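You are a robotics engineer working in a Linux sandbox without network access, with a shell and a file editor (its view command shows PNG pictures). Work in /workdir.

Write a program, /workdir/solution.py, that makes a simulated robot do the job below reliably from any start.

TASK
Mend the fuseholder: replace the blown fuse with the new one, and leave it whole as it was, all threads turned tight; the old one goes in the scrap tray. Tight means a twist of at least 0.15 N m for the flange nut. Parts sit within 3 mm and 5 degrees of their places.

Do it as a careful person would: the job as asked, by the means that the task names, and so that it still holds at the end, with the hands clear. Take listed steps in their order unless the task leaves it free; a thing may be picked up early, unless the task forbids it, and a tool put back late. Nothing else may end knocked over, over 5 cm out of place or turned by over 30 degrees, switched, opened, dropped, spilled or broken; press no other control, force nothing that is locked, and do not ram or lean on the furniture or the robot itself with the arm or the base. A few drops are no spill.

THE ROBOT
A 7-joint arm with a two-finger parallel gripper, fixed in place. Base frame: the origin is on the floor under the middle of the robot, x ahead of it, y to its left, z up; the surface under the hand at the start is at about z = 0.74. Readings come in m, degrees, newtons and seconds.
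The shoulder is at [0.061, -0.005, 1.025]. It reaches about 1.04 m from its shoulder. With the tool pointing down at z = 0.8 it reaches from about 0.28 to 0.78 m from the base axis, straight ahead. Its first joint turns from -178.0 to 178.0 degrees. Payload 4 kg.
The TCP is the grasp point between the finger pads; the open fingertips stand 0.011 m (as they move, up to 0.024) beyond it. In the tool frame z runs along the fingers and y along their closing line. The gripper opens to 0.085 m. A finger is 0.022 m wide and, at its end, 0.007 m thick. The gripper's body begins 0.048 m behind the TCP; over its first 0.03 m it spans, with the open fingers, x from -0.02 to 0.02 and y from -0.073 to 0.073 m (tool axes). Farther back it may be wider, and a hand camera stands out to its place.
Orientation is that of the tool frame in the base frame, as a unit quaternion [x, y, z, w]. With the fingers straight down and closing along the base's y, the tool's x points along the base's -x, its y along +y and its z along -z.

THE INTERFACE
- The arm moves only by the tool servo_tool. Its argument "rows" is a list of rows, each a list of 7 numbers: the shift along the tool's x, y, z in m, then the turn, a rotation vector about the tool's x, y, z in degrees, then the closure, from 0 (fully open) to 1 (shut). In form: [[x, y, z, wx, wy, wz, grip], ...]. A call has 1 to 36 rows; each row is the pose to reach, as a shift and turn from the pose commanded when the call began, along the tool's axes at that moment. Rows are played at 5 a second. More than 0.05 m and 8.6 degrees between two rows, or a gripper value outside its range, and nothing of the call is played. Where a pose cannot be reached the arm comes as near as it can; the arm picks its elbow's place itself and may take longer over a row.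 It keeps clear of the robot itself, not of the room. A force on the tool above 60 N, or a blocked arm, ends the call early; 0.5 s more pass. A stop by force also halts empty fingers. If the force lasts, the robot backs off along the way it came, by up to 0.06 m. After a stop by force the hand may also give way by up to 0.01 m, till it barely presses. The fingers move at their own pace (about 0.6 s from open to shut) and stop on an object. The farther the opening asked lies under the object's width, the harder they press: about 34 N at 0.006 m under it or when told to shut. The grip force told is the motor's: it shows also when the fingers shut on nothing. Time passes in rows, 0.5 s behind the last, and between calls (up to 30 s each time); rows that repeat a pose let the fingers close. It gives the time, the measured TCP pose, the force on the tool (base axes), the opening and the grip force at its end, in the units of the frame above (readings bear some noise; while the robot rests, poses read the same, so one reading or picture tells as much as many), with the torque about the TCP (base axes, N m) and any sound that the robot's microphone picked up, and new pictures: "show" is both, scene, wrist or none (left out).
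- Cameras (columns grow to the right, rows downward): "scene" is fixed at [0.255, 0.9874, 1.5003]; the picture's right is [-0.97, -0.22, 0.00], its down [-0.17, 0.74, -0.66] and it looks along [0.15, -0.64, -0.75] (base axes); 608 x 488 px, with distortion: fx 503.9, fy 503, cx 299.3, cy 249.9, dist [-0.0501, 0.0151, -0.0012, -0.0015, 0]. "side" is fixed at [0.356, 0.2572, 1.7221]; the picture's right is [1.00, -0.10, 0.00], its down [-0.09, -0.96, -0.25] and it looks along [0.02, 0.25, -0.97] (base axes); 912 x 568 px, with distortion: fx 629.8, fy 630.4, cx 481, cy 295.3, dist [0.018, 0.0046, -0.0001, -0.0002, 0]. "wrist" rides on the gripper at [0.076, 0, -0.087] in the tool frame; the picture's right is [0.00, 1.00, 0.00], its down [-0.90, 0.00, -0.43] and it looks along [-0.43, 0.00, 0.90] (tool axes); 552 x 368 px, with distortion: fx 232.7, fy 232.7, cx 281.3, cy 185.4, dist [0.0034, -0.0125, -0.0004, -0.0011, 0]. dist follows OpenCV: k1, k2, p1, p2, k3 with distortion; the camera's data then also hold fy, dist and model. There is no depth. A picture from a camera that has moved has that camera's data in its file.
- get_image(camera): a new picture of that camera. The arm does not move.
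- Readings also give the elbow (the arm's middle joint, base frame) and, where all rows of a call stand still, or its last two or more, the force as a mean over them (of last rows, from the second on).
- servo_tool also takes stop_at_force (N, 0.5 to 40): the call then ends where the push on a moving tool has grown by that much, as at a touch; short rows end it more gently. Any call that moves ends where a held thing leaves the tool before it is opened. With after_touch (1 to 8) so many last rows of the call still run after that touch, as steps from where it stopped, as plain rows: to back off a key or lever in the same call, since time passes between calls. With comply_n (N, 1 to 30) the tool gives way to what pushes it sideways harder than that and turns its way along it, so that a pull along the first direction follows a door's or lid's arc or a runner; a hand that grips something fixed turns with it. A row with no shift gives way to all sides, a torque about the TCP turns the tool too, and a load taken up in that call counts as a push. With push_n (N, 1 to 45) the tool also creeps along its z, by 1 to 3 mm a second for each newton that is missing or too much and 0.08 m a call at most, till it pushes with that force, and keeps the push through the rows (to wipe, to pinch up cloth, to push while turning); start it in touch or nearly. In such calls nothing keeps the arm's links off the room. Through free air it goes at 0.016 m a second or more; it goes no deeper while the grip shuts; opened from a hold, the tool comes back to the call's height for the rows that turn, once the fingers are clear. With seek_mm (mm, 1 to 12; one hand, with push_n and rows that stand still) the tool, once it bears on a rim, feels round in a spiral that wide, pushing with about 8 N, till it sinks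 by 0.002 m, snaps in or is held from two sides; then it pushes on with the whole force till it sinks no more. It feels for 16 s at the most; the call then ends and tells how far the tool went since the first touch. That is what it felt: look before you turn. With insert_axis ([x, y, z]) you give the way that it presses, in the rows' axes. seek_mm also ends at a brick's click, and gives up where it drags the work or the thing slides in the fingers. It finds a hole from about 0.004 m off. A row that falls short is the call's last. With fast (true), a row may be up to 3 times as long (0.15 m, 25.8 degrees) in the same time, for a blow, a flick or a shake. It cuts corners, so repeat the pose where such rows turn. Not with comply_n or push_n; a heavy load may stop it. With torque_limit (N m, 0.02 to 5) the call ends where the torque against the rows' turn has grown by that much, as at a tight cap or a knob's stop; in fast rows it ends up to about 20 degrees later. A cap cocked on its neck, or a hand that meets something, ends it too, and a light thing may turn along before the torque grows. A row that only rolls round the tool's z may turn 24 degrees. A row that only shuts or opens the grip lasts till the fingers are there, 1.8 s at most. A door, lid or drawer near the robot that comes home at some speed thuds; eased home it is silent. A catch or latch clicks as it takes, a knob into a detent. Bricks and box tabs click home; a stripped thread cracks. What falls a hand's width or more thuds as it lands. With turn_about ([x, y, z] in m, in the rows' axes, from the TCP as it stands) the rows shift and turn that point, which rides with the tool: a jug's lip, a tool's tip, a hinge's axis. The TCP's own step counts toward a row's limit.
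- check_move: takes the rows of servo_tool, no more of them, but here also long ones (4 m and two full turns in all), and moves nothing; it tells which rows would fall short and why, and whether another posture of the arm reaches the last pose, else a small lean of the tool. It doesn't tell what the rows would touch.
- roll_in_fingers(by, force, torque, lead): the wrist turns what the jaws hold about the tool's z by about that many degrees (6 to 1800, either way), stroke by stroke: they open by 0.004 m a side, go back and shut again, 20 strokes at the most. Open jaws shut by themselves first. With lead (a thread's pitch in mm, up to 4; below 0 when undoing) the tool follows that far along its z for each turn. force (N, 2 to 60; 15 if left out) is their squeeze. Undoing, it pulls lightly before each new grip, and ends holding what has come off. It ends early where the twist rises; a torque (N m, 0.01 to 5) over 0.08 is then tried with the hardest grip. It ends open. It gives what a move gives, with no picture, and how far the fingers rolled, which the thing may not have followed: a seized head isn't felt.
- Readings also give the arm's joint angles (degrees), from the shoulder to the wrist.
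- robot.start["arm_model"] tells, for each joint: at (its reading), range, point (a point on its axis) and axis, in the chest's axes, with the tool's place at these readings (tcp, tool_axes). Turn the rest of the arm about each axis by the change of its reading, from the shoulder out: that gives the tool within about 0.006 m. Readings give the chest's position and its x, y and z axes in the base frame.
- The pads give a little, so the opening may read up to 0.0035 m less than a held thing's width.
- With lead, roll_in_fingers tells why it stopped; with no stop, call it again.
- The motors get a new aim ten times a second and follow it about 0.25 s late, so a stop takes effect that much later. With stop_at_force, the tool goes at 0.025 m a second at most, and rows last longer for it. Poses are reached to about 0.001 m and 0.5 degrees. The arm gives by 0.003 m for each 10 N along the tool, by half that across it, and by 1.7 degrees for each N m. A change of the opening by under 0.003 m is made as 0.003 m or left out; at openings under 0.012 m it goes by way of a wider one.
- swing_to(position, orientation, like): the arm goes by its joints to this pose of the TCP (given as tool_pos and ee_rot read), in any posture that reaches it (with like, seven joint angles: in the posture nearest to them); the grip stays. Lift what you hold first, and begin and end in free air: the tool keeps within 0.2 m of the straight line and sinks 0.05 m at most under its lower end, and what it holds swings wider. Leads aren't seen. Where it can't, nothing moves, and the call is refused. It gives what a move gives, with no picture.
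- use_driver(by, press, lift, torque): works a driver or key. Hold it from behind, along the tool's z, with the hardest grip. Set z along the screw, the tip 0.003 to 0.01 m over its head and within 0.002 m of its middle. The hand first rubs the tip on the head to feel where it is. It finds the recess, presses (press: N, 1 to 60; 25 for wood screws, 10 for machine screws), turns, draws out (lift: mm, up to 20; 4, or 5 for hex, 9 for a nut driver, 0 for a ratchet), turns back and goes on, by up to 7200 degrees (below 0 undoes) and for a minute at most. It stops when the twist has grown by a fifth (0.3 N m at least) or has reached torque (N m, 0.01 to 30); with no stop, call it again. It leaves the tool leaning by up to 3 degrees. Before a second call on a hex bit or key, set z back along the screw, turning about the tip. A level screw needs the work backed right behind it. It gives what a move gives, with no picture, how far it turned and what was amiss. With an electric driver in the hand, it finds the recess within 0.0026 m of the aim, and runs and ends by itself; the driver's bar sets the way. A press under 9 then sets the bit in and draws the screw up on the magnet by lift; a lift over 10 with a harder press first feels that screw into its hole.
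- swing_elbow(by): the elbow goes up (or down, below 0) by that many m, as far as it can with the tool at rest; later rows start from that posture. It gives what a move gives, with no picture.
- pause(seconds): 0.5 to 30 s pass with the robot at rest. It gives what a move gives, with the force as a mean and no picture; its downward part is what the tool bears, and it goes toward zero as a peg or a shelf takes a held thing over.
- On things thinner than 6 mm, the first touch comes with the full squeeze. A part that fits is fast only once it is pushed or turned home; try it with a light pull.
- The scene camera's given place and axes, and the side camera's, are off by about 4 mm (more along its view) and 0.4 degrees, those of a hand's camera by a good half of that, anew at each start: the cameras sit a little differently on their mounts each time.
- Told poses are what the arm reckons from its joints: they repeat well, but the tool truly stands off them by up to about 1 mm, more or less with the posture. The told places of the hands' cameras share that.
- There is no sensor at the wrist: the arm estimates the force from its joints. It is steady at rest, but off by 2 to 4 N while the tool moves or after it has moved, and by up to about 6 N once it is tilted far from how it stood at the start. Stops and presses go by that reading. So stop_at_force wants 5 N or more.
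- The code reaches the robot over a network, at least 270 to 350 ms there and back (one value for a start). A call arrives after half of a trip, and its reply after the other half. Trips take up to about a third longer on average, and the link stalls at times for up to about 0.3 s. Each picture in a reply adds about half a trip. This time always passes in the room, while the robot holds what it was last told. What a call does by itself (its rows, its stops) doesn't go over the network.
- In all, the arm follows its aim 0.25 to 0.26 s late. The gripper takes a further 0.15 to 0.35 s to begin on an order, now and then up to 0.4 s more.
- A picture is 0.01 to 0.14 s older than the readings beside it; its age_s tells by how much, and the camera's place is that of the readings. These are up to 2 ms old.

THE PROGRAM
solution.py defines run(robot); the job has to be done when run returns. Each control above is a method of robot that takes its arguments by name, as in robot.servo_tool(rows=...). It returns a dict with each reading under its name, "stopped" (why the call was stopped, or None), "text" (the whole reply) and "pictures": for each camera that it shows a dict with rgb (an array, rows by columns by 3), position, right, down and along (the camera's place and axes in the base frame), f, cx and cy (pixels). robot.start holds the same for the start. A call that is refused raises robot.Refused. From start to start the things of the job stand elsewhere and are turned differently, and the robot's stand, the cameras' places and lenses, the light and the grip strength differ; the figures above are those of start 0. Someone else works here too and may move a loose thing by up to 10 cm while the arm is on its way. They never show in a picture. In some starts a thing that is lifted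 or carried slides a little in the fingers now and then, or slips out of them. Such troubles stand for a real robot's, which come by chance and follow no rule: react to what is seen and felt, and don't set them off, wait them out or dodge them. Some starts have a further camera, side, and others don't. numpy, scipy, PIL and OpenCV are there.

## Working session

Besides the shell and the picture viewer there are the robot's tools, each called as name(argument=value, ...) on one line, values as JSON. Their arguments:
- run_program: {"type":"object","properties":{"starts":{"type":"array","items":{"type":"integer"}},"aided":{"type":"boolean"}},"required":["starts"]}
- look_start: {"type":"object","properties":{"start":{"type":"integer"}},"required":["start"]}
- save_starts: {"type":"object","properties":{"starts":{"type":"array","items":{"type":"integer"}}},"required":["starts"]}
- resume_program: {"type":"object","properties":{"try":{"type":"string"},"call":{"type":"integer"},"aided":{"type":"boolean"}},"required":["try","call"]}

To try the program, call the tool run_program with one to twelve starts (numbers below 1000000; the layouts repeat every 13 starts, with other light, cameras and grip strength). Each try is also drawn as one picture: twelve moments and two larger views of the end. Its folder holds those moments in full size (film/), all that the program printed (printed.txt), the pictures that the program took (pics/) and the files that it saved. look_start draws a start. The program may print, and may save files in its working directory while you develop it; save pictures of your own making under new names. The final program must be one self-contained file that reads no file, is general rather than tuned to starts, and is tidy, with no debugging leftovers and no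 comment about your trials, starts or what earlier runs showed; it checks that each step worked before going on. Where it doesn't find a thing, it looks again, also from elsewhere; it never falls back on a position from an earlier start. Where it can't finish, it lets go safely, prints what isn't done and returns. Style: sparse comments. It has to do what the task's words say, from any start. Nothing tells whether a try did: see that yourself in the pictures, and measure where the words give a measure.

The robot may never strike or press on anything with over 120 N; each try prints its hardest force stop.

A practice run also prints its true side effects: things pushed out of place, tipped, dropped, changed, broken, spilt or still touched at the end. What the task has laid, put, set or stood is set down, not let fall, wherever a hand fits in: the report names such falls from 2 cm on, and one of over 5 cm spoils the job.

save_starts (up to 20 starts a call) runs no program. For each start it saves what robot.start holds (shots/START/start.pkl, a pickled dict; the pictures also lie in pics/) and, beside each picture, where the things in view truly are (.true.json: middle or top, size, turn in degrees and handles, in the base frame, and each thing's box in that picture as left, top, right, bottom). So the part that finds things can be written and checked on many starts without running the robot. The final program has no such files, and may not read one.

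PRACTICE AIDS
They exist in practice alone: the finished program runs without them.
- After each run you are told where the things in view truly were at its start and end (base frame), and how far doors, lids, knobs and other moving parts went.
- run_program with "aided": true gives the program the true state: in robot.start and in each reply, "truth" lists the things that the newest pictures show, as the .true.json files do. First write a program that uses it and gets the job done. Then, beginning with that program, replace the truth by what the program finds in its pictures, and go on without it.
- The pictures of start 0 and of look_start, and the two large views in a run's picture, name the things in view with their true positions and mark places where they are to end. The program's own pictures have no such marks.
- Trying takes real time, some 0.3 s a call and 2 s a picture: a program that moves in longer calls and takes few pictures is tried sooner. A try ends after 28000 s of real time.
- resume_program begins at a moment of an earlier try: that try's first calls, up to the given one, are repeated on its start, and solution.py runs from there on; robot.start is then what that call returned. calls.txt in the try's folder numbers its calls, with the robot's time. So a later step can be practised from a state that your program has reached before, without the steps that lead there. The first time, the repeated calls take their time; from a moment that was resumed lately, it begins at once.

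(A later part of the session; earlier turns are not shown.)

run_program(starts=[115,116,117,118,119,120,121,122,123,124,125,126], aided=true)

```text
start 115: the program ran to its end; ended at 1346 s after 587 calls; force stops 0; side effects: none; picture: runs/028_start115/film.png
truly, at the start (base frame, m): new fuse middle [0.393, 0.008, 0.747], turned 77.0 degrees; flange nut middle [0.585, 0.0, 0.784], turned -90.0 degrees; flange nut middle [0.585, -0.061, 0.784], turned -90.0 degrees; amber cover middle [0.585, -0.03, 0.783], turned -90.0 degrees; blown fuse middle [0.585, -0.03, 0.781], turned -90.0 degrees; scrap tray top [0.489, -0.25, 0.744], turned -84.0 degrees; scrap tray middle [0.489, -0.25, 0.751], turned -84.0 degrees; nut driver middle [0.68, -0.255, 0.807], turned -90.0 degrees
truly, at the end (base frame, m): new fuse middle [0.393, 0.008, 0.747], turned 77.0 degrees; flange nut middle [0.444, 0.11, 0.745], turned -60.0 degrees; flange nut middle [0.518, -0.077, 0.745], turned -30.0 degrees; amber cover middle [0.465, -0.011, 0.758], turned -96.0 degrees; blown fuse middle [0.585, -0.03, 0.781], turned -90.0 degrees; scrap tray top [0.489, -0.25, 0.744], turned -84.0 degrees; scrap tray middle [0.489, -0.25, 0.751], turned -84.0 degrees; nut driver middle [0.68, -0.255, 0.807], turned -90.0 degrees; leaflet middle [0.794, 0.098, 0.873], turned -70.0 degrees
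 0.   0. ]
  51.8 !  fetch Dropped the cover slipped out
Trouble: the cover slipped out
 406.9 INJECT right nut [  60.5 -132.2   27.    12.1   -0.     0.3]
 408.7 !  set_down Dropped the right nut slipped out
Trouble: the right nut slipped out
 415.3 > seek RIGHT_NUT
 434.5 < seek RIGHT_NUT [ 47.1 -67.  -15.   90.    0.    0. ]
 452.2 > drag RIGHT_NUT RIGHT_NUT
 474.4 > drag RIGHT_NUT RIGHT_NUT
 496.5 > drag RIGHT_NUT RIGHT_NUT
 518.6 > drag RIGHT_NUT RIGHT_NUT
 540.8 > drag RIGHT_NUT RIGHT_NUT
 563.2 > drag RIGHT_NUT RIGHT_NUT
 585.7 > drag RIGHT_NUT RIGHT_NUT
 607.8 > drag RIGHT_NUT RIGHT_NUT
 620.6 !  fetch Trouble the right nut could not be taken
Trouble: the right nut could not be taken
 632.7 > drag RIGHT_NUT RIGHT_NUT
 655.0 > drag RIGHT_NUT RIGHT_NUT
 676.9 > drag RIGHT_NUT RIGHT_NUT
 699.2 > drag RIGHT_NUT RIGHT_NUT
 721.5 > drag RIGHT_NUT RIGHT_NUT
 743.8 > drag RIGHT_NUT RIGHT_NUT
 766.1 > drag RIGHT_NUT RIGHT_NUT
 788.3 > drag RIGHT_NUT RIGHT_NUT
 801.1 !  fetch Trouble the right nut could not be taken
Trouble: the right nut could not be taken
 813.1 > drag RIGHT_NUT RIGHT_NUT
 835.2 > drag RIGHT_NUT RIGHT_NUT
 857.7 > drag RIGHT_NUT RIGHT_NUT
 879.9 > drag RIGHT_NUT RIGHT_NUT
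 902.0 > drag RIGHT_NUT RIGHT_NUT
 924.4 > drag RIGHT_NUT RIGHT_NUT
 946.6 > drag RIGHT_NUT RIGHT_NUT
 968.9 > drag RIGHT_NUT RIGHT_NUT
 981.5 !  fetch Trouble the right nut could not be taken
Trouble: the right nut could not be taken
 993.8 > drag RIGHT_NUT RIGHT_NUT
1016.0 > drag RIGHT_NUT RIGHT_NUT
1038.2 > drag RIGHT_NUT RIGHT_NUT
1060.5 > drag RIGHT_NUT RIGHT_NUT
1082.8 > drag RIGHT_NUT RIGHT_NUT
1105.0 > drag RIGHT_NUT RIGHT_NUT
1127.1 > drag RIGHT_NUT RIGHT_NUT
1149.2 > drag RIGHT_NUT RIGHT_NUT
1162.0 !  fetch Trouble the right nut could not be taken
Trouble: the right nut could not be taken
1174.0 > drag RIGHT_NUT RIGHT_NUT
1196.5 > drag RIGHT_NUT RIGHT_NUT
1218.7 > drag RIGHT_NUT RIGHT_NUT
1241.0 > drag RIGHT_NUT RIGHT_NUT
1263.4 > drag RIGHT_NUT RIGHT_NUT
1285.4 > drag RIGHT_NUT RIGHT_NUT
1307.5 > drag RIGHT_NUT RIGHT_NUT
1329.7 > drag RIGHT_NUT RIGHT_NUT
1342.6 !  fetch Trouble the right nut could not be taken
Trouble: the right nut could not be taken
Not done: take the right nut off; put the blown fuse in the scrap tray; fit the new fuse; start the left nut; tighten the left nut; start the right nut; tighten the right nut; put the cover on; lift the hand clear
1345.6 END holder [584.8 -30.  754.7 -90.    0.    0. ] mount [ 0.4 -2.4 -1.6  0.1 -0.2 -0.1] cpu 81

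start 116: the program ran to its end; ended at 2347 s after 742 calls; force stops 0; side effects: none; picture: runs/028_start116/film.png
truly, at the start (base frame, m): new fuse middle [0.46, 0.289, 0.747], turned -93.0 degrees; flange nut middle [0.59, 0.449, 0.784], turned -45.0 degrees; flange nut middle [0.633, 0.406, 0.784], turned -45.0 degrees; amber cover middle [0.612, 0.428, 0.783], turned -45.0 degrees; blown fuse middle [0.612, 0.428, 0.781], turned -45.0 degrees; scrap tray top [0.688, 0.163, 0.744], turned -37.0 degrees; scrap tray middle [0.688, 0.163, 0.751], turned -37.0 degrees
truly, at the end (base frame, m): 
  -15.   368.6    0.     0. ]
1037.6 > turn_over LEFT_NUT 1
1059.2 > seek LEFT_NUT
1078.4 < seek NUT_ON_SIDE [-119.6 -135.8  -15.   191.3    0.     0. ]
1093.4 > seek LEFT_NUT
1143.6 < seek NUT_ON_SIDE [-119.7 -135.5  -15.   190.     0.     0. ]
1164.4 > turn_over LEFT_NUT -1
1196.8 > seek LEFT_NUT
1215.6 < seek NUT_ON_SIDE [-123.5 -136.5  -15.   176.5    0.     0. ]
1229.8 > seek LEFT_NUT
1278.6 < seek NUT_ON_SIDE [-123.1 -136.5  -15.   176.9    0.     0. ]
1298.8 > turn_over LEFT_NUT -1
1320.8 !  fetch Trouble the left nut could not be taken
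Trouble: the left nut could not be taken
1333.7 > seek LEFT_NUT
1384.3 < seek NUT_ON_SIDE [-118.8 -139.4  -15.   358.2    0.     0. ]
1405.9 > turn_over LEFT_NUT 1
1428.0 > seek LEFT_NUT
1479.2 < seek NUT_ON_SIDE [-119.3 -138.8  -15.   364.3    0.     0. ]
1500.6 > turn_over LEFT_NUT 1
1521.3 > seek LEFT_NUT
1540.5 < seek NUT_ON_SIDE [-118.6 -136.5  -15.   195.8    0.     0. ]
1555.9 > seek LEFT_NUT
1606.4 < seek NUT_ON_SIDE [-118.5 -136.6  -15.   195.3    0.     0. ]
1628.0 > turn_over LEFT_NUT -1
1660.4 > seek LEFT_NUT
1679.4 < seek NUT_ON_SIDE [-122.  -139.   -15.   175.4    0.     0. ]
1700.3 > turn_over LEFT_NUT -1
1731.9 > seek LEFT_NUT
1813.3 !  seek Trouble the left nut is not in sight
Trouble: the left nut is not in sight
1837.7 > seek LEFT_NUT
1856.6 < seek NUT_ON_SIDE [-120.1 -136.1  -15.   355.4    0.     0. ]
1871.5 > seek LEFT_NUT
1890.7 < seek NUT_ON_SIDE [-119.7 -141.3  -15.   183.6    0.     0. ]
1910.6 > turn_over LEFT_NUT -1
1942.5 > seek LEFT_NUT
1991.3 < seek NUT_ON_SIDE [-123.6 -135.5  -15.   177.3    0.     0. ]
2005.2 > seek LEFT_NUT
2024.2 < seek NUT_ON_SIDE [-123.7 -135.5  -15.   173.8    0.     0. ]
2046.6 > turn_over LEFT_NUT -1
2078.9 > seek LEFT_NUT
2128.1 < seek NUT_ON_SIDE [-119.9 -139.3  -15.   355.7    0.     0. ]
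2148.8 > turn_over LEFT_NUT 1
2169.4 > seek LEFT_NUT
2248.9 !  seek Trouble the left nut is not in sight
Trouble: the left nut is not in sight
2272.3 > seek LEFT_NUT
2320.2 < seek NUT_ON_SIDE [-118.8 -139.1  -15.   371.     0.     0. ]
2340.0 > turn_over LEFT_NUT 1
2343.7 !  turn_over Dropped the nut slipped out
Trouble: the nut slipped out
Not done: take the left nut off; take the right nut off; put the blown fuse in the scrap tray; fit the new fuse; start the left nut; tighten the left nut; start the right nut; tighten the right nut; put the cover on; lift the hand clear
2347.0 END holder [611.6 427.9 754.8 -45.3   0.    0. ] mount [ 1.8 -2.2 -2.5  0.4 -0.1 -0.2] cpu 567

start 117: the program ran to its end; ended at 1274 s after 396 calls; force stops 0; side effects: none; picture: runs/028_start117/film.png
truly, at the start (base frame, m): new fuse middle [0.316, 0.624, 0.747], turned -154.0 degrees; flange nut middle [0.413, 0.485, 0.784], turned -45.0 degrees; flange nut middle [0.457, 0.441, 0.784], turned -45.0 degrees; amber cover middle [0.435, 0.463, 0.783], turned -45.0 degrees; blown fuse middle [0.435, 0.463, 0.781], turned -45.0 degrees; scrap tray top [0.588, 0.244, 0.744], turned -36.0 degrees
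truly, at the end (base frame, m): new fuse middle [0.435, 0.463, 0.781], turned 134.0 degrees; flange nut middle [0.434, 0.35, 0.746], turned -123.0 degrees; amber cover middle [0.351, 0.378, 0.758], turned -45.0 degrees; blown fuse middle [0.587, 0.245, 0.751], turned -36.0 degrees; scrap tray top [0.588, 0.244, 0.744], turned -36.0 degrees; scrap tray middle [0.588, 0.244, 0.751], turned -36.0 degrees; nut driver middle [0.661, 0.371, 0.807], turned -45.0 degrees
 225.0 INJECT left nut [-125.8 -122.4   28.     3.8    0.1   -0. ]
 227.0 !  set_down Dropped the left nut slipped out
Trouble: the left nut slipped out
 435.5 INJECT blown fuse [ 0.2  1.3 41.2  0.2  0.1 -0. ]
 437.3 !  fetch Dropped the blown fuse slipped out
Trouble: the blown fuse slipped out
 716.2 INJECT right nut [ 58.7 -35.4  46.3  22.4  -0.1   0.1]
 718.2 !  insert Dropped the right nut slipped out
Trouble: the right nut slipped out
 726.1 > seek RIGHT_NUT
 746.0 < seek NUT_ON_SIDE [  7.9 -44.5   0.   87.8   0.    0. ]
 763.3 > seek RIGHT_NUT
 846.0 !  seek Trouble the right nut is not in sight
Trouble: the right nut is not in sight
 870.7 > seek RIGHT_NUT
 954.3 !  seek Trouble the right nut is not in sight
Trouble: the right nut is not in sight
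 978.5 > seek RIGHT_NUT
 998.7 < seek NUT_ON_SIDE [ 84.4 -81.7 -15.  365.8   0.    0. ]
1014.6 > seek RIGHT_NUT
1034.2 < seek NUT_ON_SIDE [ 83.2 -80.7 -15.  275.5   0.    0. ]
1059.0 !  grasp Trouble the nut was not gripped squarely
Trouble: the nut was not gripped squarely
1068.0 > seek RIGHT_NUT
1152.0 !  seek Trouble the right nut is not in sight
Trouble: the right nut is not in sight
1174.8 > seek RIGHT_NUT
1256.0 !  seek Trouble the right nut is not in sight
Trouble: the right nut is not in sight
Not done: start the right nut; tighten the right nut; put the cover on; lift the hand clear
1273.5 END holder [435.  462.7 754.7 -45.3   0.    0. ] mount [ 0.9  0.4  1.1 -0.3  0.  -0.2] cpu 221

start 118: the program ran to its end; ended at 960 s after 297 calls; force stops 0; side effects: none; picture: runs/028_start118/film.png
truly, at the start (base frame, m): new fuse middle [0.329, 0.654, 0.747], turned -35.0 degrees; flange nut middle [0.519, 0.449, 0.784], turned -45.0 degrees; flange nut middle [0.563, 0.406, 0.784], turned -45.0 degrees; amber cover middle [0.541, 0.428, 0.783], turned -45.0 degrees; blown fuse middle [0.541, 0.428, 0.781], turned -45.0 degrees; scrap tray top [0.67, 0.22, 0.744], turned -29.0 degrees
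truly, at the end (base frame, m): new fuse middle [0.329, 0.654, 0.747], turned -35.0 degrees; flange nut middle [0.344, 0.428, 0.745], turned -15.0 degrees; flange nut middle [0.497, 0.216, 0.745], turned -15.0 degrees; amber cover middle [0.456, 0.343, 0.758], turned -45.0 degrees; blown fuse middle [0.66, 0.27, 0.759], turned -29.0 degrees; scrap tray top [0.676, 0.229, 0.744], turned -29.0 degrees; scrap tray middle [0.676, 0.229, 0.751], turned -29.0 degrees; nut driver middle [0.767, 0.336, 0.807], turned -45.0 degrees
  45.4 INJECT cover [ 0.1  0.2 25.2  0.1 -0.   0.2]
  47.8 !  fetch Dropped the cover slipped out
Trouble: the cover slipped out
 435.4 INJECT blown fuse [214.1 -50.1  46.1  14.9   0.1  -0.1]
 437.3 !  locate Dropped the blown fuse slipped out
Trouble: the blown fuse slipped out
 448.2 > seek OLD_FUSE
 527.2 !  seek Trouble the blown fuse is not in sight
Trouble: the blown fuse is not in sight
 553.0 > seek OLD_FUSE
 573.0 < seek FUSE_ON_SIDE [203.  -18.  -15.  377.1   0.    0. ]
 586.8 > seek OLD_FUSE
 608.1 < seek FUSE_ON_SIDE [221.4 -21.9 -11.  199.3   0.    0. ]
 622.1 > seek OLD_FUSE
 643.4 < seek FUSE_ON_SIDE [211.6 -15.9 -15.  377.4   0.    0. ]
 657.1 > seek OLD_FUSE
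 678.4 < seek FUSE_ON_SIDE [236.9  -8.2 -15.  377.5   0.    0. ]
 692.4 > seek OLD_FUSE
 713.5 < seek FUSE_ON_SIDE [237.1 -91.9 -11.  376.6   0.    0. ]
 728.0 > seek OLD_FUSE
 749.4 < seek FUSE_ON_SIDE [244.9 -90.9 -11.  376.7   0.    0. ]
 767.3 !  grasp Trouble the fuse was not gripped squarely
Trouble: the fuse was not gripped squarely
 778.2 > seek OLD_FUSE
 799.5 < seek FUSE_ON_SIDE [241.5 -95.2 -15.  196.3   0.    0. ]
 818.7 !  grasp Trouble the fuse was not gripped squarely
Trouble: the fuse was not gripped squarely
 829.8 > seek OLD_FUSE
 851.1 < seek FUSE_ON_SIDE [263.3 -92.6 -15.  196.2   0.    0. ]
 865.7 > seek OLD_FUSE
 887.2 < seek FUSE_ON_SIDE [264.5 -83.6 -11.  376.    0.    0. ]
 906.2 !  grasp Trouble the fuse was not gripped squarely
Trouble: the fuse was not gripped squarely
 916.8 > seek OLD_FUSE
 938.1 < seek FUSE_ON_SIDE [261.9 -79.6 -11.  375.8   0.    0. ]
 956.3 !  grasp Trouble the fuse was not gripped squarely
Trouble: the fuse was not gripped squarely
Not done: put the blown fuse in the scrap tray; fit the new fuse; start the left nut; tighten the left nut; start the right nut; tighten the right nut; put the cover on; lift the hand clear
 959.5 END holder [541.4 427.8 755.2 -45.1   0.    0. ] mount [-0.2 -0.3 -0.1 -0.   0.  -0.1] cpu 175

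start 119: the program ran to its end; ended at 3547 s after 1097 calls; force stops 0; side effects: none; picture: runs/028_start119/film.png
truly, at the start (base frame, m): new fuse middle [0.315, 0.581, 0.747], turned -103.0 degrees; flange nut middle [0.555, 0.485, 0.784], turned -45.0 degrees; flange nut middle [0.598, 0.441, 0.784], turned -45.0 degrees; amber cover middle [0.576, 0.463, 0.783], turned -45.0 degrees; blown fuse middle [0.576, 0.463, 0.781], turned -45.0 degrees; scrap tray top [0.685, 0.251, 0.744], turned -35.0 degrees
truly, at the end (base frame, m): new fuse middle [0.315, 0.581, 0.747], turned -103.0 degrees; flange nut middle [0.377, 0.465, 0.745], turned 119.0 degrees; flange nut middle [0.598, 0.441, 0.784], turned -45.0 degrees; amber cover middle [0.491, 0.379, 0.758], turned -45.0 degrees; blown fuse middle [0.576, 0.463, 0.781], turned -45.0 degrees; scrap tray top [0.685, 0.251, 0.744], turned -35.0 degrees; scrap tray middle [0.685, 0.251, 0.751], turned -35.0 degrees; nut driver middle [0.803, 0.371, 0.807], turned -45.0 degrees; leaflet middle [0.795, 0.643, 0.873], turned -33.0 degrees
   0.    0. ]
2747.9 > seek LEFT_NUT
2767.3 < seek NUT_ON_BACK [-63.1 -69.3 -15.   45.2   0.    0. ]
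2767.3 > drag LEFT_NUT NUT_ON_BACK
2795.4 > seek LEFT_NUT
2814.9 < seek NUT_ON_BACK [-63.2 -69.2 -15.   45.2   0.    0. ]
2829.1 > seek LEFT_NUT
2848.6 < seek NUT_ON_BACK [-63.1 -69.3 -15.   45.2   0.    0. ]
2848.6 > drag LEFT_NUT NUT_ON_BACK
2876.8 > seek LEFT_NUT
2896.4 < seek NUT_ON_BACK [-63.1 -69.2 -15.   45.2   0.    0. ]
2910.7 > seek LEFT_NUT
2930.1 < seek NUT_ON_BACK [-62.9 -69.3 -15.   45.2   0.    0. ]
2930.1 > drag LEFT_NUT NUT_ON_BACK
2953.0 !  fetch Trouble the left nut could not be taken
Trouble: the left nut could not be taken
2962.2 > seek LEFT_NUT
2981.7 < seek NUT_ON_BACK [-63.  -69.5 -15.   45.2   0.    0. ]
2995.9 > seek LEFT_NUT
3015.7 < seek NUT_ON_BACK [-63.2 -69.3 -15.   45.2   0.    0. ]
3015.7 > drag LEFT_NUT NUT_ON_BACK
3045.5 > seek LEFT_NUT
3065.2 < seek NUT_ON_BACK [-63.1 -69.5 -15.   45.2   0.    0. ]
3079.6 > seek LEFT_NUT
3099.2 < seek NUT_ON_BACK [-63.2 -69.4 -15.   45.2   0.    0. ]
3099.2 > drag LEFT_NUT NUT_ON_BACK
3128.0 > seek LEFT_NUT
3147.7 < seek NUT_ON_BACK [-63.4 -69.5 -15.   45.2   0.    0. ]
3162.2 > seek LEFT_NUT
3181.9 < seek NUT_ON_BACK [-63.3 -69.2 -15.   45.2   0.    0. ]
3181.9 > drag LEFT_NUT NUT_ON_BACK
3211.1 > seek LEFT_NUT
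3230.5 < seek NUT_ON_BACK [-64.  -69.5 -15.   45.2   0.    0. ]
3244.3 > seek LEFT_NUT
3263.9 < seek NUT_ON_BACK [-63.8 -69.4 -15.   45.2   0.    0. ]
3263.9 > drag LEFT_NUT NUT_ON_BACK
3293.1 > seek LEFT_NUT
3312.7 < seek NUT_ON_BACK [-63.9 -69.8 -15.   45.2   0.    0. ]
3326.9 > seek LEFT_NUT
3346.5 < seek NUT_ON_BACK [-63.9 -69.7 -15.   45.2   0.    0. ]
3346.5 > drag LEFT_NUT NUT_ON_BACK
3377.1 > seek LEFT_NUT
3396.7 < seek NUT_ON_BACK [-80.9 -85.9 -15.   45.2   0.    0. ]
3396.7 > drag LEFT_NUT NUT_ON_BACK
3425.7 > seek LEFT_NUT
3444.9 < seek NUT_ON_BACK [ -97.3 -102.   -15.    45.2    0.     0. ]
3465.1 > turn_over LEFT_NUT 1
3487.5 > seek LEFT_NUT
3506.6 < seek NUT_ON_BACK [-140.5 -140.5  -15.    45.2    0.     0. ]
3528.2 > turn_over LEFT_NUT 1
3543.8 !  fetch Trouble the left nut could not be taken
Trouble: the left nut could not be taken
Not done: take the left nut off; take the right nut off; put the blown fuse in the scrap tray; fit the new fuse; start the left nut; tighten the left nut; start the right nut; tighten the right nut; put the cover on; lift the hand clear
3546.9 END holder [575.7 462.9 754.6 -45.2   0.    0. ] mount [-1.7 -0.8 -1.7  0.1 -0.3 -0.1] cpu 979

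start 120: the program ran to its end; ended at 902 s after 320 calls; force stops 0; side effects: none; picture: runs/028_start120/film.png
truly, at the start (base frame, m): new fuse middle [0.295, 0.297, 0.747], turned 86.0 degrees; flange nut middle [0.519, 0.379, 0.784], turned -45.0 degrees; flange nut middle [0.563, 0.335, 0.784], turned -45.0 degrees; amber cover middle [0.541, 0.357, 0.783], turned -45.0 degrees; blown fuse middle [0.541, 0.357, 0.781], turned -45.0 degrees; scrap tray top [0.685, 0.186, 0.744], turned -43.0 degrees
truly, at the end (base frame, m): new fuse middle [0.541, 0.357, 0.781], turned 134.0 degrees; flange nut middle [0.519, 0.379, 0.784], turned -5.0 degrees; flange nut middle [0.563, 0.335, 0.784], turned -7.0 degrees; amber cover middle [0.541, 0.357, 0.783], turned -45.0 degrees; blown fuse middle [0.68, 0.179, 0.751], turned -29.0 degrees; scrap tray top [0.685, 0.186, 0.744], turned -44.0 degrees; nut driver middle [0.767, 0.265, 0.807], turned -45.0 degrees; scrap tray middle [0.685, 0.186, 0.751], turned -44.0 degrees; leaflet middle [0.815, 0.518, 0.873], turned -52.0 degrees
The fuseholder is mended.
 902.1 END holder [540.2 356.2 754.  -45.1   0.    0. ] mount [ 0.6  0.5 -1.9  0.   0.2 -0. ] cpu 11

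start 121: the program ran to its end; ended at 734 s after 235 calls; force stops 0; side effects: none; picture: runs/028_start121/film.png
truly, at the start (base frame, m): new fuse middle [0.29, 0.69, 0.747], turned -165.0 degrees; flange nut middle [0.519, 0.52, 0.784], turned -45.0 degrees; flange nut middle [0.563, 0.477, 0.784], turned -45.0 degrees; amber cover middle [0.541, 0.499, 0.783], turned -45.0 degrees; blown fuse middle [0.541, 0.499, 0.781], turned -45.0 degrees; scrap tray top [0.592, 0.3, 0.744], turned -11.0 degrees
truly, at the end (base frame, m): new fuse middle [0.378, 0.41, 0.747], turned 116.0 degrees; flange nut middle [0.344, 0.499, 0.745], turned -15.0 degrees; flange nut middle [0.413, 0.315, 0.745], turned -15.0 degrees; amber cover middle [0.457, 0.414, 0.758], turned -45.0 degrees; blown fuse middle [0.593, 0.3, 0.751], turned -11.0 degrees; scrap tray top [0.592, 0.301, 0.744], turned -11.0 degrees; scrap tray middle [0.592, 0.301, 0.751], turned -11.0 degrees; nut driver middle [0.767, 0.407, 0.807], turned -45.0 degrees
 448.5 INJECT blown fuse [ 0.1  0.1 41.9  0.5  0.  -0.3]
 450.4 !  fetch Dropped the blown fuse slipped out
Trouble: the blown fuse slipped out
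 513.0 INJECT new fuse [-49.   -6.9  46.4   9.2  -0.1   0.1]
 516.0 !  insert Dropped the new fuse slipped out
Trouble: the new fuse slipped out
 523.4 > seek NEW_FUSE
 544.2 < seek FUSE_ON_BACK [-79.3 -55.5   0.  211.2   0.    0. ]
 559.3 > seek NEW_FUSE
 582.0 < seek FUSE_ON_BACK [-79.2 -55.7   0.  211.5   0.    0. ]
 603.5 > turn_over NEW_FUSE -1
 615.1 !  turn_over Trouble a move ended early (out of reach)
Trouble: a move ended early (out of reach)
 635.0 > seek NEW_FUSE
 655.5 < seek FUSE_ON_BACK [ -60.4 -199.3  -15.   179.8    0.     0. ]
 675.7 > turn_over NEW_FUSE -1
 686.8 !  turn_over Trouble a move ended early (out of reach)
Trouble: a move ended early (out of reach)
 695.9 !  set_down Dropped the fuse slipped out
Trouble: the fuse slipped out
 702.7 > seek NEW_FUSE
 710.9 !  seek Trouble a move ended early (out of reach)
Trouble: a move ended early (out of reach)
 722.9 > seek NEW_FUSE
 730.7 !  seek Trouble a move ended early (out of reach)
Trouble: a move ended early (out of reach)
Not done: fit the new fuse; start the left nut; tighten the left nut; start the right nut; tighten the right nut; put the cover on; lift the hand clear
 733.9 END holder [541.1 498.2 754.8 -45.1   0.    0. ] mount [-0.7  0.7  0.3  0.1  0.2 -0.1] cpu 53

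start 122: the program ran to its end; ended at 501 s after 168 calls; force stops 0; side effects: none; picture: runs/028_start122/film.png
truly, at the start (base frame, m): new fuse middle [0.55, 0.341, 0.747], turned 136.0 degrees; flange nut middle [0.585, 0.1, 0.784], turned -90.0 degrees; flange nut middle [0.585, 0.039, 0.784], turned -90.0 degrees; amber cover middle [0.585, 0.07, 0.783], turned -90.0 degrees; blown fuse middle [0.585, 0.07, 0.781], turned -90.0 degrees; scrap tray top [0.458, -0.119, 0.744], turned -65.0 degrees; scrap tray middle [0.458, -0.119, 0.751], turned -65.0 degrees; nut driver middle [0.68, -0.155, 0.807], turned -90.0 degrees
truly, at the end (base frame, m): new fuse middle [0.55, 0.341, 0.747], turned 136.0 degrees; flange nut middle [0.446, 0.21, 0.745], turned -60.0 degrees; flange nut middle [0.365, 0.032, 0.745], turned -60.0 degrees; amber cover middle [0.466, 0.07, 0.758], turned -90.0 degrees; blown fuse middle [0.458, -0.117, 0.751], turned -66.0 degrees; scrap tray top [0.458, -0.119, 0.744], turned -65.0 degrees
 431.9 INJECT blown fuse [-0.4 -0.6 34.   0.1  0.1  0.2]
 433.7 !  fetch Dropped the blown fuse slipped out
Trouble: the blown fuse slipped out
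 472.4 !  locate Trouble a move ended early (out of reach)
Trouble: a move ended early (out of reach)
 478.0 !  locate Trouble a move ended early (out of reach)
Trouble: a move ended early (out of reach)
 485.0 !  locate Trouble a move ended early (out of reach)
Trouble: a move ended early (out of reach)
 492.2 !  locate Trouble a move ended early (out of reach)
Trouble: a move ended early (out of reach)
 494.9 !  recover Trouble a move ended early (out of reach)
Trouble: a move ended early (out of reach)
 497.7 !  recover Trouble a move ended early (out of reach)
Trouble: a move ended early (out of reach)
 500.4 !  recover Trouble a move ended early (out of reach)
Trouble: a move ended early (out of reach)
Not done: fit the new fuse; start the left nut; tighten the left nut; start the right nut; tighten the right nut; put the cover on; lift the hand clear
 500.4 END holder [585.   69.7 755.  -90.2   0.    0. ] mount [ 0.3  0.3  2.2 -0.2  0.3 -0.2] cpu 6

start 123: the program ran to its end; ended at 1110 s after 353 calls; force stops 0; side effects: none; picture: runs/028_start123/film.png
truly, at the start (base frame, m): new fuse middle [0.375, -0.208, 0.747], turned -63.0 degrees; flange nut middle [0.585, -0.1, 0.784], turned -90.0 degrees; flange nut middle [0.585, -0.161, 0.784], turned -90.0 degrees; amber cover middle [0.585, -0.13, 0.783], turned -90.0 degrees; blown fuse middle [0.585, -0.13, 0.781], turned -90.0 degrees; scrap tray top [0.453, -0.367, 0.744], turned -105.0 degrees; scrap tray middle [0.453, -0.367, 0.751], turned -105.0 degrees; nut driver middle [0.68, -0.355, 0.807], turned -90.0 degrees; leaflet middle [0.755, -0.067, 0.873], turned -88.0 degrees
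truly, at the end (base frame, m): new fuse middle [0.375, -0.208, 0.747], turned -63.0 degrees; flange nut middle [0.445, 0.01, 0.745], turned -61.0 degrees; flange nut middle [0.363, -0.086, 0.745], turned -61.0 degrees; amber cover middle [0.465, -0.13, 0.758], turned -90.0 degrees; blown fuse middle [0.508, -0.283, 0.757], turned -91.0 degrees; scrap tray top [0.477, -0.372, 0.744], turned -103.0 degrees; scrap tray middle [0.477, -0.372, 0.751], turned -103.0 degrees; nut driver middle [0.68, -0.355, 0.807], turned -90.0 degrees; leaflet middle [0.755, -0.067, 0.873], turned -88.0 degrees
 seek COVER
  79.0 < seek COVER [   1.1 -148.5  -15.   179.9    0.     0. ]
  91.6   HOLD cover true-believed [-0.3 -0.2 -0.2] tilt 180
 461.2 INJECT blown fuse [ 214.7 -117.4   45.2  -13.7    0.3    0.3]
 463.9 !  locate Dropped the blown fuse slipped out
Trouble: the blown fuse slipped out
 474.8 > seek OLD_FUSE
 493.7 < seek FUSE_ON_SIDE [252.7 -87.5 -15.  345.    0.    0. ]
 507.3 > seek OLD_FUSE
 527.1 < seek FUSE_ON_SIDE [ 243.4 -168.6  -11.   345.7    0.     0. ]
 541.2 > seek OLD_FUSE
 561.2 < seek FUSE_ON_SIDE [ 218.3 -163.   -11.   345.5    0.     0. ]
 574.2 > seek OLD_FUSE
 594.1 < seek FUSE_ON_SIDE [ 240.6 -168.1  -11.   344.6    0.     0. ]
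 607.6 > seek OLD_FUSE
 627.6 < seek FUSE_ON_SIDE [ 243.5 -169.4  -11.   345.5    0.     0. ]
 645.8 !  grasp Trouble the fuse was not gripped squarely
Trouble: the fuse was not gripped squarely
 656.3 > seek OLD_FUSE
 676.1 < seek FUSE_ON_SIDE [ 244.7 -165.   -11.   346.4    0.     0. ]
 693.8 !  grasp Trouble the fuse was not gripped squarely
Trouble: the fuse was not gripped squarely
 706.3 > seek OLD_FUSE
 726.2 < seek FUSE_ON_SIDE [ 244.5 -160.   -11.   346.9    0.     0. ]
 743.8 !  grasp Trouble the fuse was not gripped squarely
Trouble: the fuse was not gripped squarely
 754.3 > seek OLD_FUSE
 832.6 < seek FUSE_ON_SIDE [ 216.5 -148.9  -11.   347.3    0.     0. ]
 850.5 > seek OLD_FUSE
 870.6 < seek FUSE_ON_SIDE [ 237.6 -162.4  -15.   167.2    0.     0. ]
 884.9 > seek OLD_FUSE
 905.1 < seek FUSE_ON_SIDE [ 217.4 -149.5  -11.   348.4    0.     0. ]
 918.5 > seek OLD_FUSE
 938.6 < seek FUSE_ON_SIDE [ 234.3 -152.7  -11.   347.2    0.     0. ]
 952.3 > seek OLD_FUSE
 972.2 < seek FUSE_ON_SIDE [ 244.  -154.9  -11.   347.3    0.     0. ]
 990.2 !  grasp Trouble the fuse was not gripped squarely
Trouble: the fuse was not gripped squarely
1002.7 > seek OLD_FUSE
1022.6 < seek FUSE_ON_SIDE [ 221.8 -144.2  -11.   347.8    0.     0. ]
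1036.0 > seek OLD_FUSE
1056.0 < seek FUSE_ON_SIDE [ 233.8 -146.9  -11.   347.2    0.     0. ]
1069.2 > seek OLD_FUSE
1089.1 < seek FUSE_ON_SIDE [ 242.3 -148.8  -11.   347.3    0.     0. ]
1107.0 !  grasp Trouble the fuse was not gripped squarely
Trouble: the fuse was not gripped squarely
Not done: put the blown fuse in the scrap tray; fit the new fuse; start the left nut; tighten the left nut; start the right nut; tighten the right nut; put the cover on; lift the hand clear
1110.1 END holder [ 584.4 -130.4  754.9  -90.1    0.     0. ] mount [-1.2 -2.2 -0.7 -0.2 -0.  -0.2] cpu 227

start 124: the program ran to its end; ended at 955 s after 295 calls; force stops 0; side effects: none; picture: runs/028_start124/film.png
truly, at the start (base frame, m): new fuse middle [0.421, 0.626, 0.747], turned 4.0 degrees; flange nut middle [0.449, 0.449, 0.784], turned -45.0 degrees; flange nut middle [0.492, 0.406, 0.784], turned -45.0 degrees; amber cover middle [0.47, 0.428, 0.783], turned -45.0 degrees; blown fuse middle [0.47, 0.428, 0.781], turned -45.0 degrees; scrap tray top [0.607, 0.2, 0.744], turned -40.0 degrees; scrap tray middle [0.607, 0.2, 0.751], turned -40.0 degrees; nut driver middle [0.697, 0.336, 0.807], turned -45.0 degrees
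truly, at the end (base frame, m): new fuse middle [0.471, 0.428, 0.781], turned -45.0 degrees; flange nut middle [0.405, 0.367, 0.746], turned 9.0 degrees; flange nut middle [0.456, 0.216, 0.745], turned -14.0 degrees; amber cover middle [0.386, 0.343, 0.758], turned -45.0 degrees; blown fuse middle [0.606, 0.203, 0.751], turned -40.0 degrees; scrap tray top [0.608, 0.201, 0.744], turned -40.0 degrees; scrap tray middle [0.608, 0.201, 0.751], turned -40.0 degrees; nut driver middle [0.697, 0.336, 0.807], turned -45.0 degrees; leaflet middle [0.759, 0.536, 0.873], turned -32.0 degrees
 392.0 INJECT right nut [ 140.2 -160.4   -1.4    0.3    0.2   -0.1]
 393.8 !  set_down Dropped the right nut slipped out
Trouble: the right nut slipped out
 469.2 INJECT new fuse [ 0.2  0.6 40.9 -0.1  0.  -0.2]
 471.4 !  insert Dropped the new fuse slipped out
Trouble: the new fuse slipped out
 512.5 INJECT left nut [-30.5  -0.1  46.   29.9   0.2  -0.1]
 514.4 !  insert Dropped the left nut slipped out
Trouble: the left nut slipped out
 524.9 !  grasp Trouble the left nut was not gripped squarely
Trouble: the left nut was not gripped squarely
 532.1 > seek LEFT_NUT
 614.6 !  seek Trouble the left nut is not in sight
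Trouble: the left nut is not in sight
 638.9 > seek LEFT_NUT
 721.2 !  seek Trouble the left nut is not in sight
Trouble: the left nut is not in sight
 745.1 > seek LEFT_NUT
 826.8 !  seek Trouble the left nut is not in sight
Trouble: the left nut is not in sight
 851.0 > seek LEFT_NUT
 935.1 !  seek Trouble the left nut is not in sight
Trouble: the left nut is not in sight
Not done: start the left nut; tighten the left nut; start the right nut; tighten the right nut; put the cover on; lift the hand clear
 955.2 END holder [470.3 427.5 754.8 -45.    0.    0. ] mount [ 2.  -0.1 -1.2 -0.1 -0.1 -0.1] cpu 174

start 125: the program ran to its end; ended at 706 s after 237 calls; force stops 0; side effects: none; picture: runs/028_start125/film.png
truly, at the start (base frame, m): new fuse middle [0.371, 0.348, 0.747], turned -23.0 degrees; flange nut middle [0.585, 0.1, 0.784], turned -90.0 degrees; flange nut middle [0.585, 0.039, 0.784], turned -90.0 degrees; amber cover middle [0.585, 0.07, 0.783], turned -90.0 degrees; blown fuse middle [0.585, 0.07, 0.781], turned -90.0 degrees; scrap tray top [0.558, -0.17, 0.744], turned -99.0 degrees; nut driver middle [0.68, -0.155, 0.807], turned -90.0 degrees; scrap tray middle [0.558, -0.17, 0.751], turned -99.0 degrees; leaflet middle [0.792, 0.185, 0.873], turned -71.0 degrees
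truly, at the end (base frame, m): new fuse middle [0.371, 0.348, 0.747], turned -23.0 degrees; flange nut middle [0.445, 0.21, 0.745], turned -60.0 degrees; flange nut middle [0.445, -0.071, 0.746], turned 102.0 degrees; amber cover middle [0.465, 0.07, 0.758], turned -90.0 degrees; blown fuse middle [0.585, 0.07, 0.781], turned -90.0 degrees; scrap tray top [0.558, -0.17, 0.744], turned -99.0 degrees; scrap tray middle [0.558, -0.17, 0.751], turned -99.0 degrees; nut driver middle [0.68, -0.155, 0.807], turned -90.0 degrees; leaflet middle [0.792, 0.185, 0.873], turned -71.0 degrees
  46.5 INJECT cover [ 0.2 -0.2 42.8  0.4 -0.   0.2]
  48.5 !  fetch Dropped the cover slipped out
Trouble: the cover slipped out
 405.8 INJECT right nut [ 99.7 -88.6  46.8  11.1  -0.3   0.2]
 407.6 !  set_down Dropped the right nut slipped out
Trouble: the right nut slipped out
 414.6 > seek RIGHT_NUT
 434.2 < seek NUT_ON_SIDE [108.  -89.  -15.  271.3   0.    0. ]
 458.4 !  grasp Trouble the nut was not gripped squarely
Trouble: the nut was not gripped squarely
 467.3 > seek RIGHT_NUT
 485.6 < seek NUT_ON_SIDE [107.4 -89.  -15.  360.1   0.    0. ]
 510.1 > turn_over RIGHT_NUT 1
 514.4 !  turn_over Trouble a move ended early (out of reach)
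Trouble: a move ended early (out of reach)
 528.5 > seek RIGHT_NUT
 547.4 < seek NUT_ON_SIDE [ 142.1 -141.   -15.   360.7    0.     0. ]
 571.5 > turn_over RIGHT_NUT 1
 574.9 !  turn_over Trouble a move ended early (out of reach)
Trouble: a move ended early (out of reach)
 588.9 > seek RIGHT_NUT
 607.6 < seek NUT_ON_SIDE [ 140.2 -141.5  -15.   356.7    0.     0. ]
 631.5 > turn_over RIGHT_NUT 1
 634.8 !  turn_over Trouble a move ended early (out of reach)
Trouble: a move ended early (out of reach)
 649.1 > seek RIGHT_NUT
 668.1 < seek NUT_ON_SIDE [ 140.9 -140.5  -15.   360.2    0.     0. ]
 691.7 > turn_over RIGHT_NUT 1
 695.2 !  turn_over Trouble a move ended early (out of reach)
Trouble: a move ended early (out of reach)
Not done: take the right nut off; put the blown fuse in the scrap tray; fit the new fuse; start the left nut; tighten the left nut; start the right nut; tighten the right nut; put the cover on; lift the hand clear
 705.7 END holder [584.9  69.3 754.6 -90.1   0.    0. ] mount [ 0.9 -0.4  1.8  0.2  0.3 -0.1] cpu 86

start 126: the program ran to its end; ended at 936 s after 337 calls; force stops 0; side effects: none; picture: runs/028_start126/film.png
truly, at the start (base frame, m): new fuse middle [0.231, 0.511, 0.747], turned 32.0 degrees; flange nut middle [0.378, 0.52, 0.784], turned -45.0 degrees; flange nut middle [0.421, 0.477, 0.784], turned -45.0 degrees; amber cover middle [0.4, 0.498, 0.783], turned -45.0 degrees; blown fuse middle [0.4, 0.498, 0.781], turned -45.0 degrees; scrap tray top [0.538, 0.3, 0.744], turned -22.0 degrees
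truly, at the end (base frame, m): new fuse middle [0.4, 0.499, 0.781], turned -45.0 degrees; flange nut middle [0.378, 0.52, 0.784], turned -3.0 degrees; flange nut middle [0.421, 0.477, 0.784], turned -4.0 degrees; amber cover middle [0.4, 0.498, 0.783], turned -45.0 degrees; blown fuse middle [0.538, 0.3, 0.751], turned -7.0 degrees; scrap tray top [0.538, 0.301, 0.744], turned -22.0 degrees; nut driver middle [0.626, 0.406, 0.807], turned -45.0 degrees; scrap tray middle [0.538, 0.301, 0.751], turned -22.0 degrees; leaflet middle [0.689, 0.635, 0.873], turned -33.0 degrees
 415.7 INJECT blown fuse [ 0.3 -1.5 41.2  0.2  0.  -0.3]
 418.0 !  fetch Dropped the blown fuse slipped out
Trouble: the blown fuse slipped out
 474.9   HOLD new fuse true-believed [-1.5  0.   0.3] tilt 4
The fuseholder is mended.
 935.9 END holder [399.9 498.7 754.7 -44.9   0.    0. ] mount [1.7 2.8 2.4 0.2 0.1 0.3] cpu 9
```

```bash
cd /workdir; grep -n -B6 -A3 "out of reach" runs/028_start122/log.txt | sed -e 's/  */ /g' | cut -c1-330 | head -30; echo; grep -h "out of reach" runs/028_start121/log.txt runs/028_start125/log.txt| grep "#" | sed -e 's/  */ /g' | cut -c1-400 | head -8
```

```text
258- 466.7 < scrap_old_fuse None
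259- 466.7 > fit_new_fuse
260- 466.7 > insert NEW_FUSE 6
261- 466.7 > fetch NEW_FUSE
262- 468.0 #149 1 [] at [ 186.7 -127.3 74.7 24.5 0.1 -0.2] err [0. 0. 0.] F [ 0.7 -1.3 0. ] Mz -0.14 op 34.7 gf 0.1 el 1.14 
263- 468.0 > locate NEW_FUSE 72.0
264: 472.4 #150 20 [] at [-215.5 -48.8 85. 43.5 0.1 -0. ] err [-10.1 -55.5 0.8] F [ 0.3 -1.5 0.9] Mz -0.04 op 34.7 gf 0.0 el 1.15 out of reach, approached as far as the arm can: row 18 (row 18: joint 1 at its end (1 is at the shoulder); short by 0.007 m and 0.0 degrees)
265: 472.4 ! locate Trouble a move ended early (out of reach)
266: 472.4 > recover a move ended early (out of reach)
267- 473.8 #151 1 [] at [-215.9 -49.1 84.7 43.5 0.2 0.2] err [-0.3 0.4 -0.3] F [ 0.1 -1.2 0.8] Mz 0.06 op 40.9 gf 0.1 el 1.15 
268- 475.3 #152 4 [] at [-215.6 -47.8 115.4 43. 0.2 0.2] err [1. 0.1 0.4] F [ 0. -0.7 -0.5] Mz -0.01 op 40.9 gf 0.0 el 1.18 
269- 475.3 < recover None
270- 475.3 > fit_new_fuse
271- 475.3 > insert NEW_FUSE 6
272- 475.3 > fetch NEW_FUSE
273- 476.9 #153 1 [] at [-214.6 -48.3 114.7 43.1 0.2 0.3] err [ 0.5 -0.9 -0.3] F [-0.5 -0.1 -0.1] Mz -0.02 op 33.7 gf 0.0 el 1.17 
274- 476.9 > locate NEW_FUSE 72.0
275: 478.0 #154 6 [] at [-214.6 -48.3 114.7 43.1 0.2 0.3] err [ -9.6 -56.4 57.7] F [-0.4 -0.2 -0.2] Mz 0.01 op 33.7 gf 0.1 el 1.17 out of reach, approached as far as the arm can: row 2 (row 2: joint 1 at its end (1 is at the shoulder); short by 0.021 m and 1.0 degrees)
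276: 478.0 ! locate Trouble a move ended early (out of reach)
277: 478.0 > recover a move ended early (out of reach)
278- 479.2 #155 1 [] at [-214.6 -48.3 114.7 43.1 0.2 0.3] err [0. 0. 0.] F [-0.4 -0.1 -0.1] Mz 0.0 op 39.6 gf 0.0 el 1.17 
279- 481.6 #156 4 [] at [-214.2 -50.7 144.7 43.1 0.2 0.4] err [-2.4 -0.4 0. ] F [ 0.6 -0.8 0.5] Mz -0.01 op 39.6 gf 0.2 el 1.19 
280- 481.6 < recover None
281- 481.6 > fit_new_fuse
282- 481.6 > insert NEW_FUSE 6
283- 481.6 > fetch NEW_FUSE
284- 483.1 #157 1 [] at [-214.4 -50.7 144.7 43.1 0.2 0.4] err [-2.4 -0.2 0. ] F [ 0.6 -0.8 0.5] Mz 0.0 op 33.7 gf 0.0 el 1.19 
285- 483.1 > locate NEW_FUSE 72.0
286: 485.0 #158 7 [] at [-213.8 -48.6 144.8 43.1 0.2 0.3] err [ -9.9 -57.2 87.8] F [-0.2 -2. 0.2] Mz 0.01 op 33.7 gf 0.0 el 1.19 out of reach, approached as far as the arm can: row 2 (row 2: joint 1 at its end (1 is at the shoulder); short by 0.022 m and 1.0 degrees)
287: 485.0 ! locate Trouble a move ended early (out of reach)

 615.1 #190 9 [] at [ -80.2 -242.6 59.1 -179.9 -0.2 -47. ] err [ 0.8 1.2 31.5] F [-0.3 -1.4 0. ] Mz -0.06 op 22.0 gf 42.1 el 1.34 out of reach, approached as far as the arm can: row 7 (row 7: joint 4 at its end (1 is at the shoulder); short by 0.002 m and 3.0 degrees)
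 686.8 #215 9 [] at [ -80. -241.7 58.7 -180. 0.3 -45. ] err [ 1.3 1.5 31.4] F [ 0.2 -1.2 -0.3] Mz -0.04 op 21.6 gf 41.7 el 1.28 out of reach, approached as far as the arm can: row 7 (row 7: joint 4 at its end (1 is at the shoulder); short by 0.003 m and 5.0 degrees)
 710.9 #225 8 [] at [ -59.7 -199.6 84.2 -134.3 0.3 0.1] err [ 0.4 -0.2 0. ] F [ 1.3 -2.6 0.4] Mz 0.01 op 34.0 gf 0.1 el 1.04 out of reach, approached as far as the arm can: row 1 (row 1: joint 7 at its end (1 is at the shoulder); short by 0.0 m and 4.0 degrees)
 730.7 #233 8 [] at [ -60.8 -201.1 83.2 -134.5 0.1 0. ] err [-1.4 -0.4 -1. ] F [ 0.7 -1.7 -0.7] Mz 0.1 op 34.0 gf 0.2 el 1.04 out of reach, approached as far as the arm can: row 1 (row 1: joint 7 at its end (1 is at the shoulder); short by 0.002 m and 4.0 degrees)
 514.4 #162 9 [] at [ 140. -153.2 56.2 0.4 -0.1 29.8] err [ 9.9 0.3 33.6] F [0.9 2.2 1.2] Mz -0.16 op 10.7 gf 32.9 el 1.26 out of reach, approached as far as the arm can: row 5 (row 5: joint 4 at its end (1 is at the shoulder); short by 0.003 m and 6.0 degrees)
 574.9 #185 9 [] at [ 138.7 -153.1 56.3 -0. 0.1 29.7] err [10.2 0.9 33.5] F [1.2 1.5 0.5] Mz -0.28 op 10.7 gf 32.3 el 1.26 out of reach, approached as far as the arm can: row 5 (row 5: joint 4 at its end (1 is at the shoulder); short by 0.003 m and 6.0 degrees)
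 634.8 #208 9 [] at [ 140.5 -153.9 56.2 0. 0.3 29.7] err [ 9.2 -0.2 33.6] F [-0.2 1.4 0.6] Mz -0.14 op 10.7 gf 32.4 el 1.27 out of reach, approached as far as the arm can: row 5 (row 5: joint 4 at its end (1 is at the shoulder); short by 0.003 m and 6.0 degrees)
 695.2 #231 9 [] at [ 140.3 -153.9 57.3 0.2 0.2 29.7] err [ 9.9 0.2 34.1] F [-0.1 1.3 0.4] Mz -0.11 op 10.7 gf 33.5 el 1.29 out of reach, approached as far as the arm can: row 5 (row 5: joint 4 at its end (1 is at the shoulder); short by 0.003 m and 6.0 degrees)
```

```bash
cd /workdir && ls runs/028_start122 | grep -v "^v0" | head -20; tail -22 runs/028_start122/calls.txt | cut -c1-250 | head -8
```

```text
calls.txt
film
film.png
log.txt
pics
printed.txt
solution.py
state_000_survey.pkl
state_017_take_cover_off.pkl
state_032_take_nut_off.pkl
state_077_take_nut_off.pkl
state_122_scrap_old_fuse.pkl
state_132_scrap_old_fuse.pkl
state_148_fit_new_fuse.pkl
state_152_fit_new_fuse.pkl
state_156_fit_new_fuse.pkl
state_160_fit_new_fuse.pkl
147 465.7 s servo_tool
148 466.7 s servo_tool
149 468.0 s servo_tool
150 472.4 s servo_tool
151 473.8 s servo_tool
152 475.3 s servo_tool
153 476.9 s servo_tool
154 478.0 s servo_tool
```

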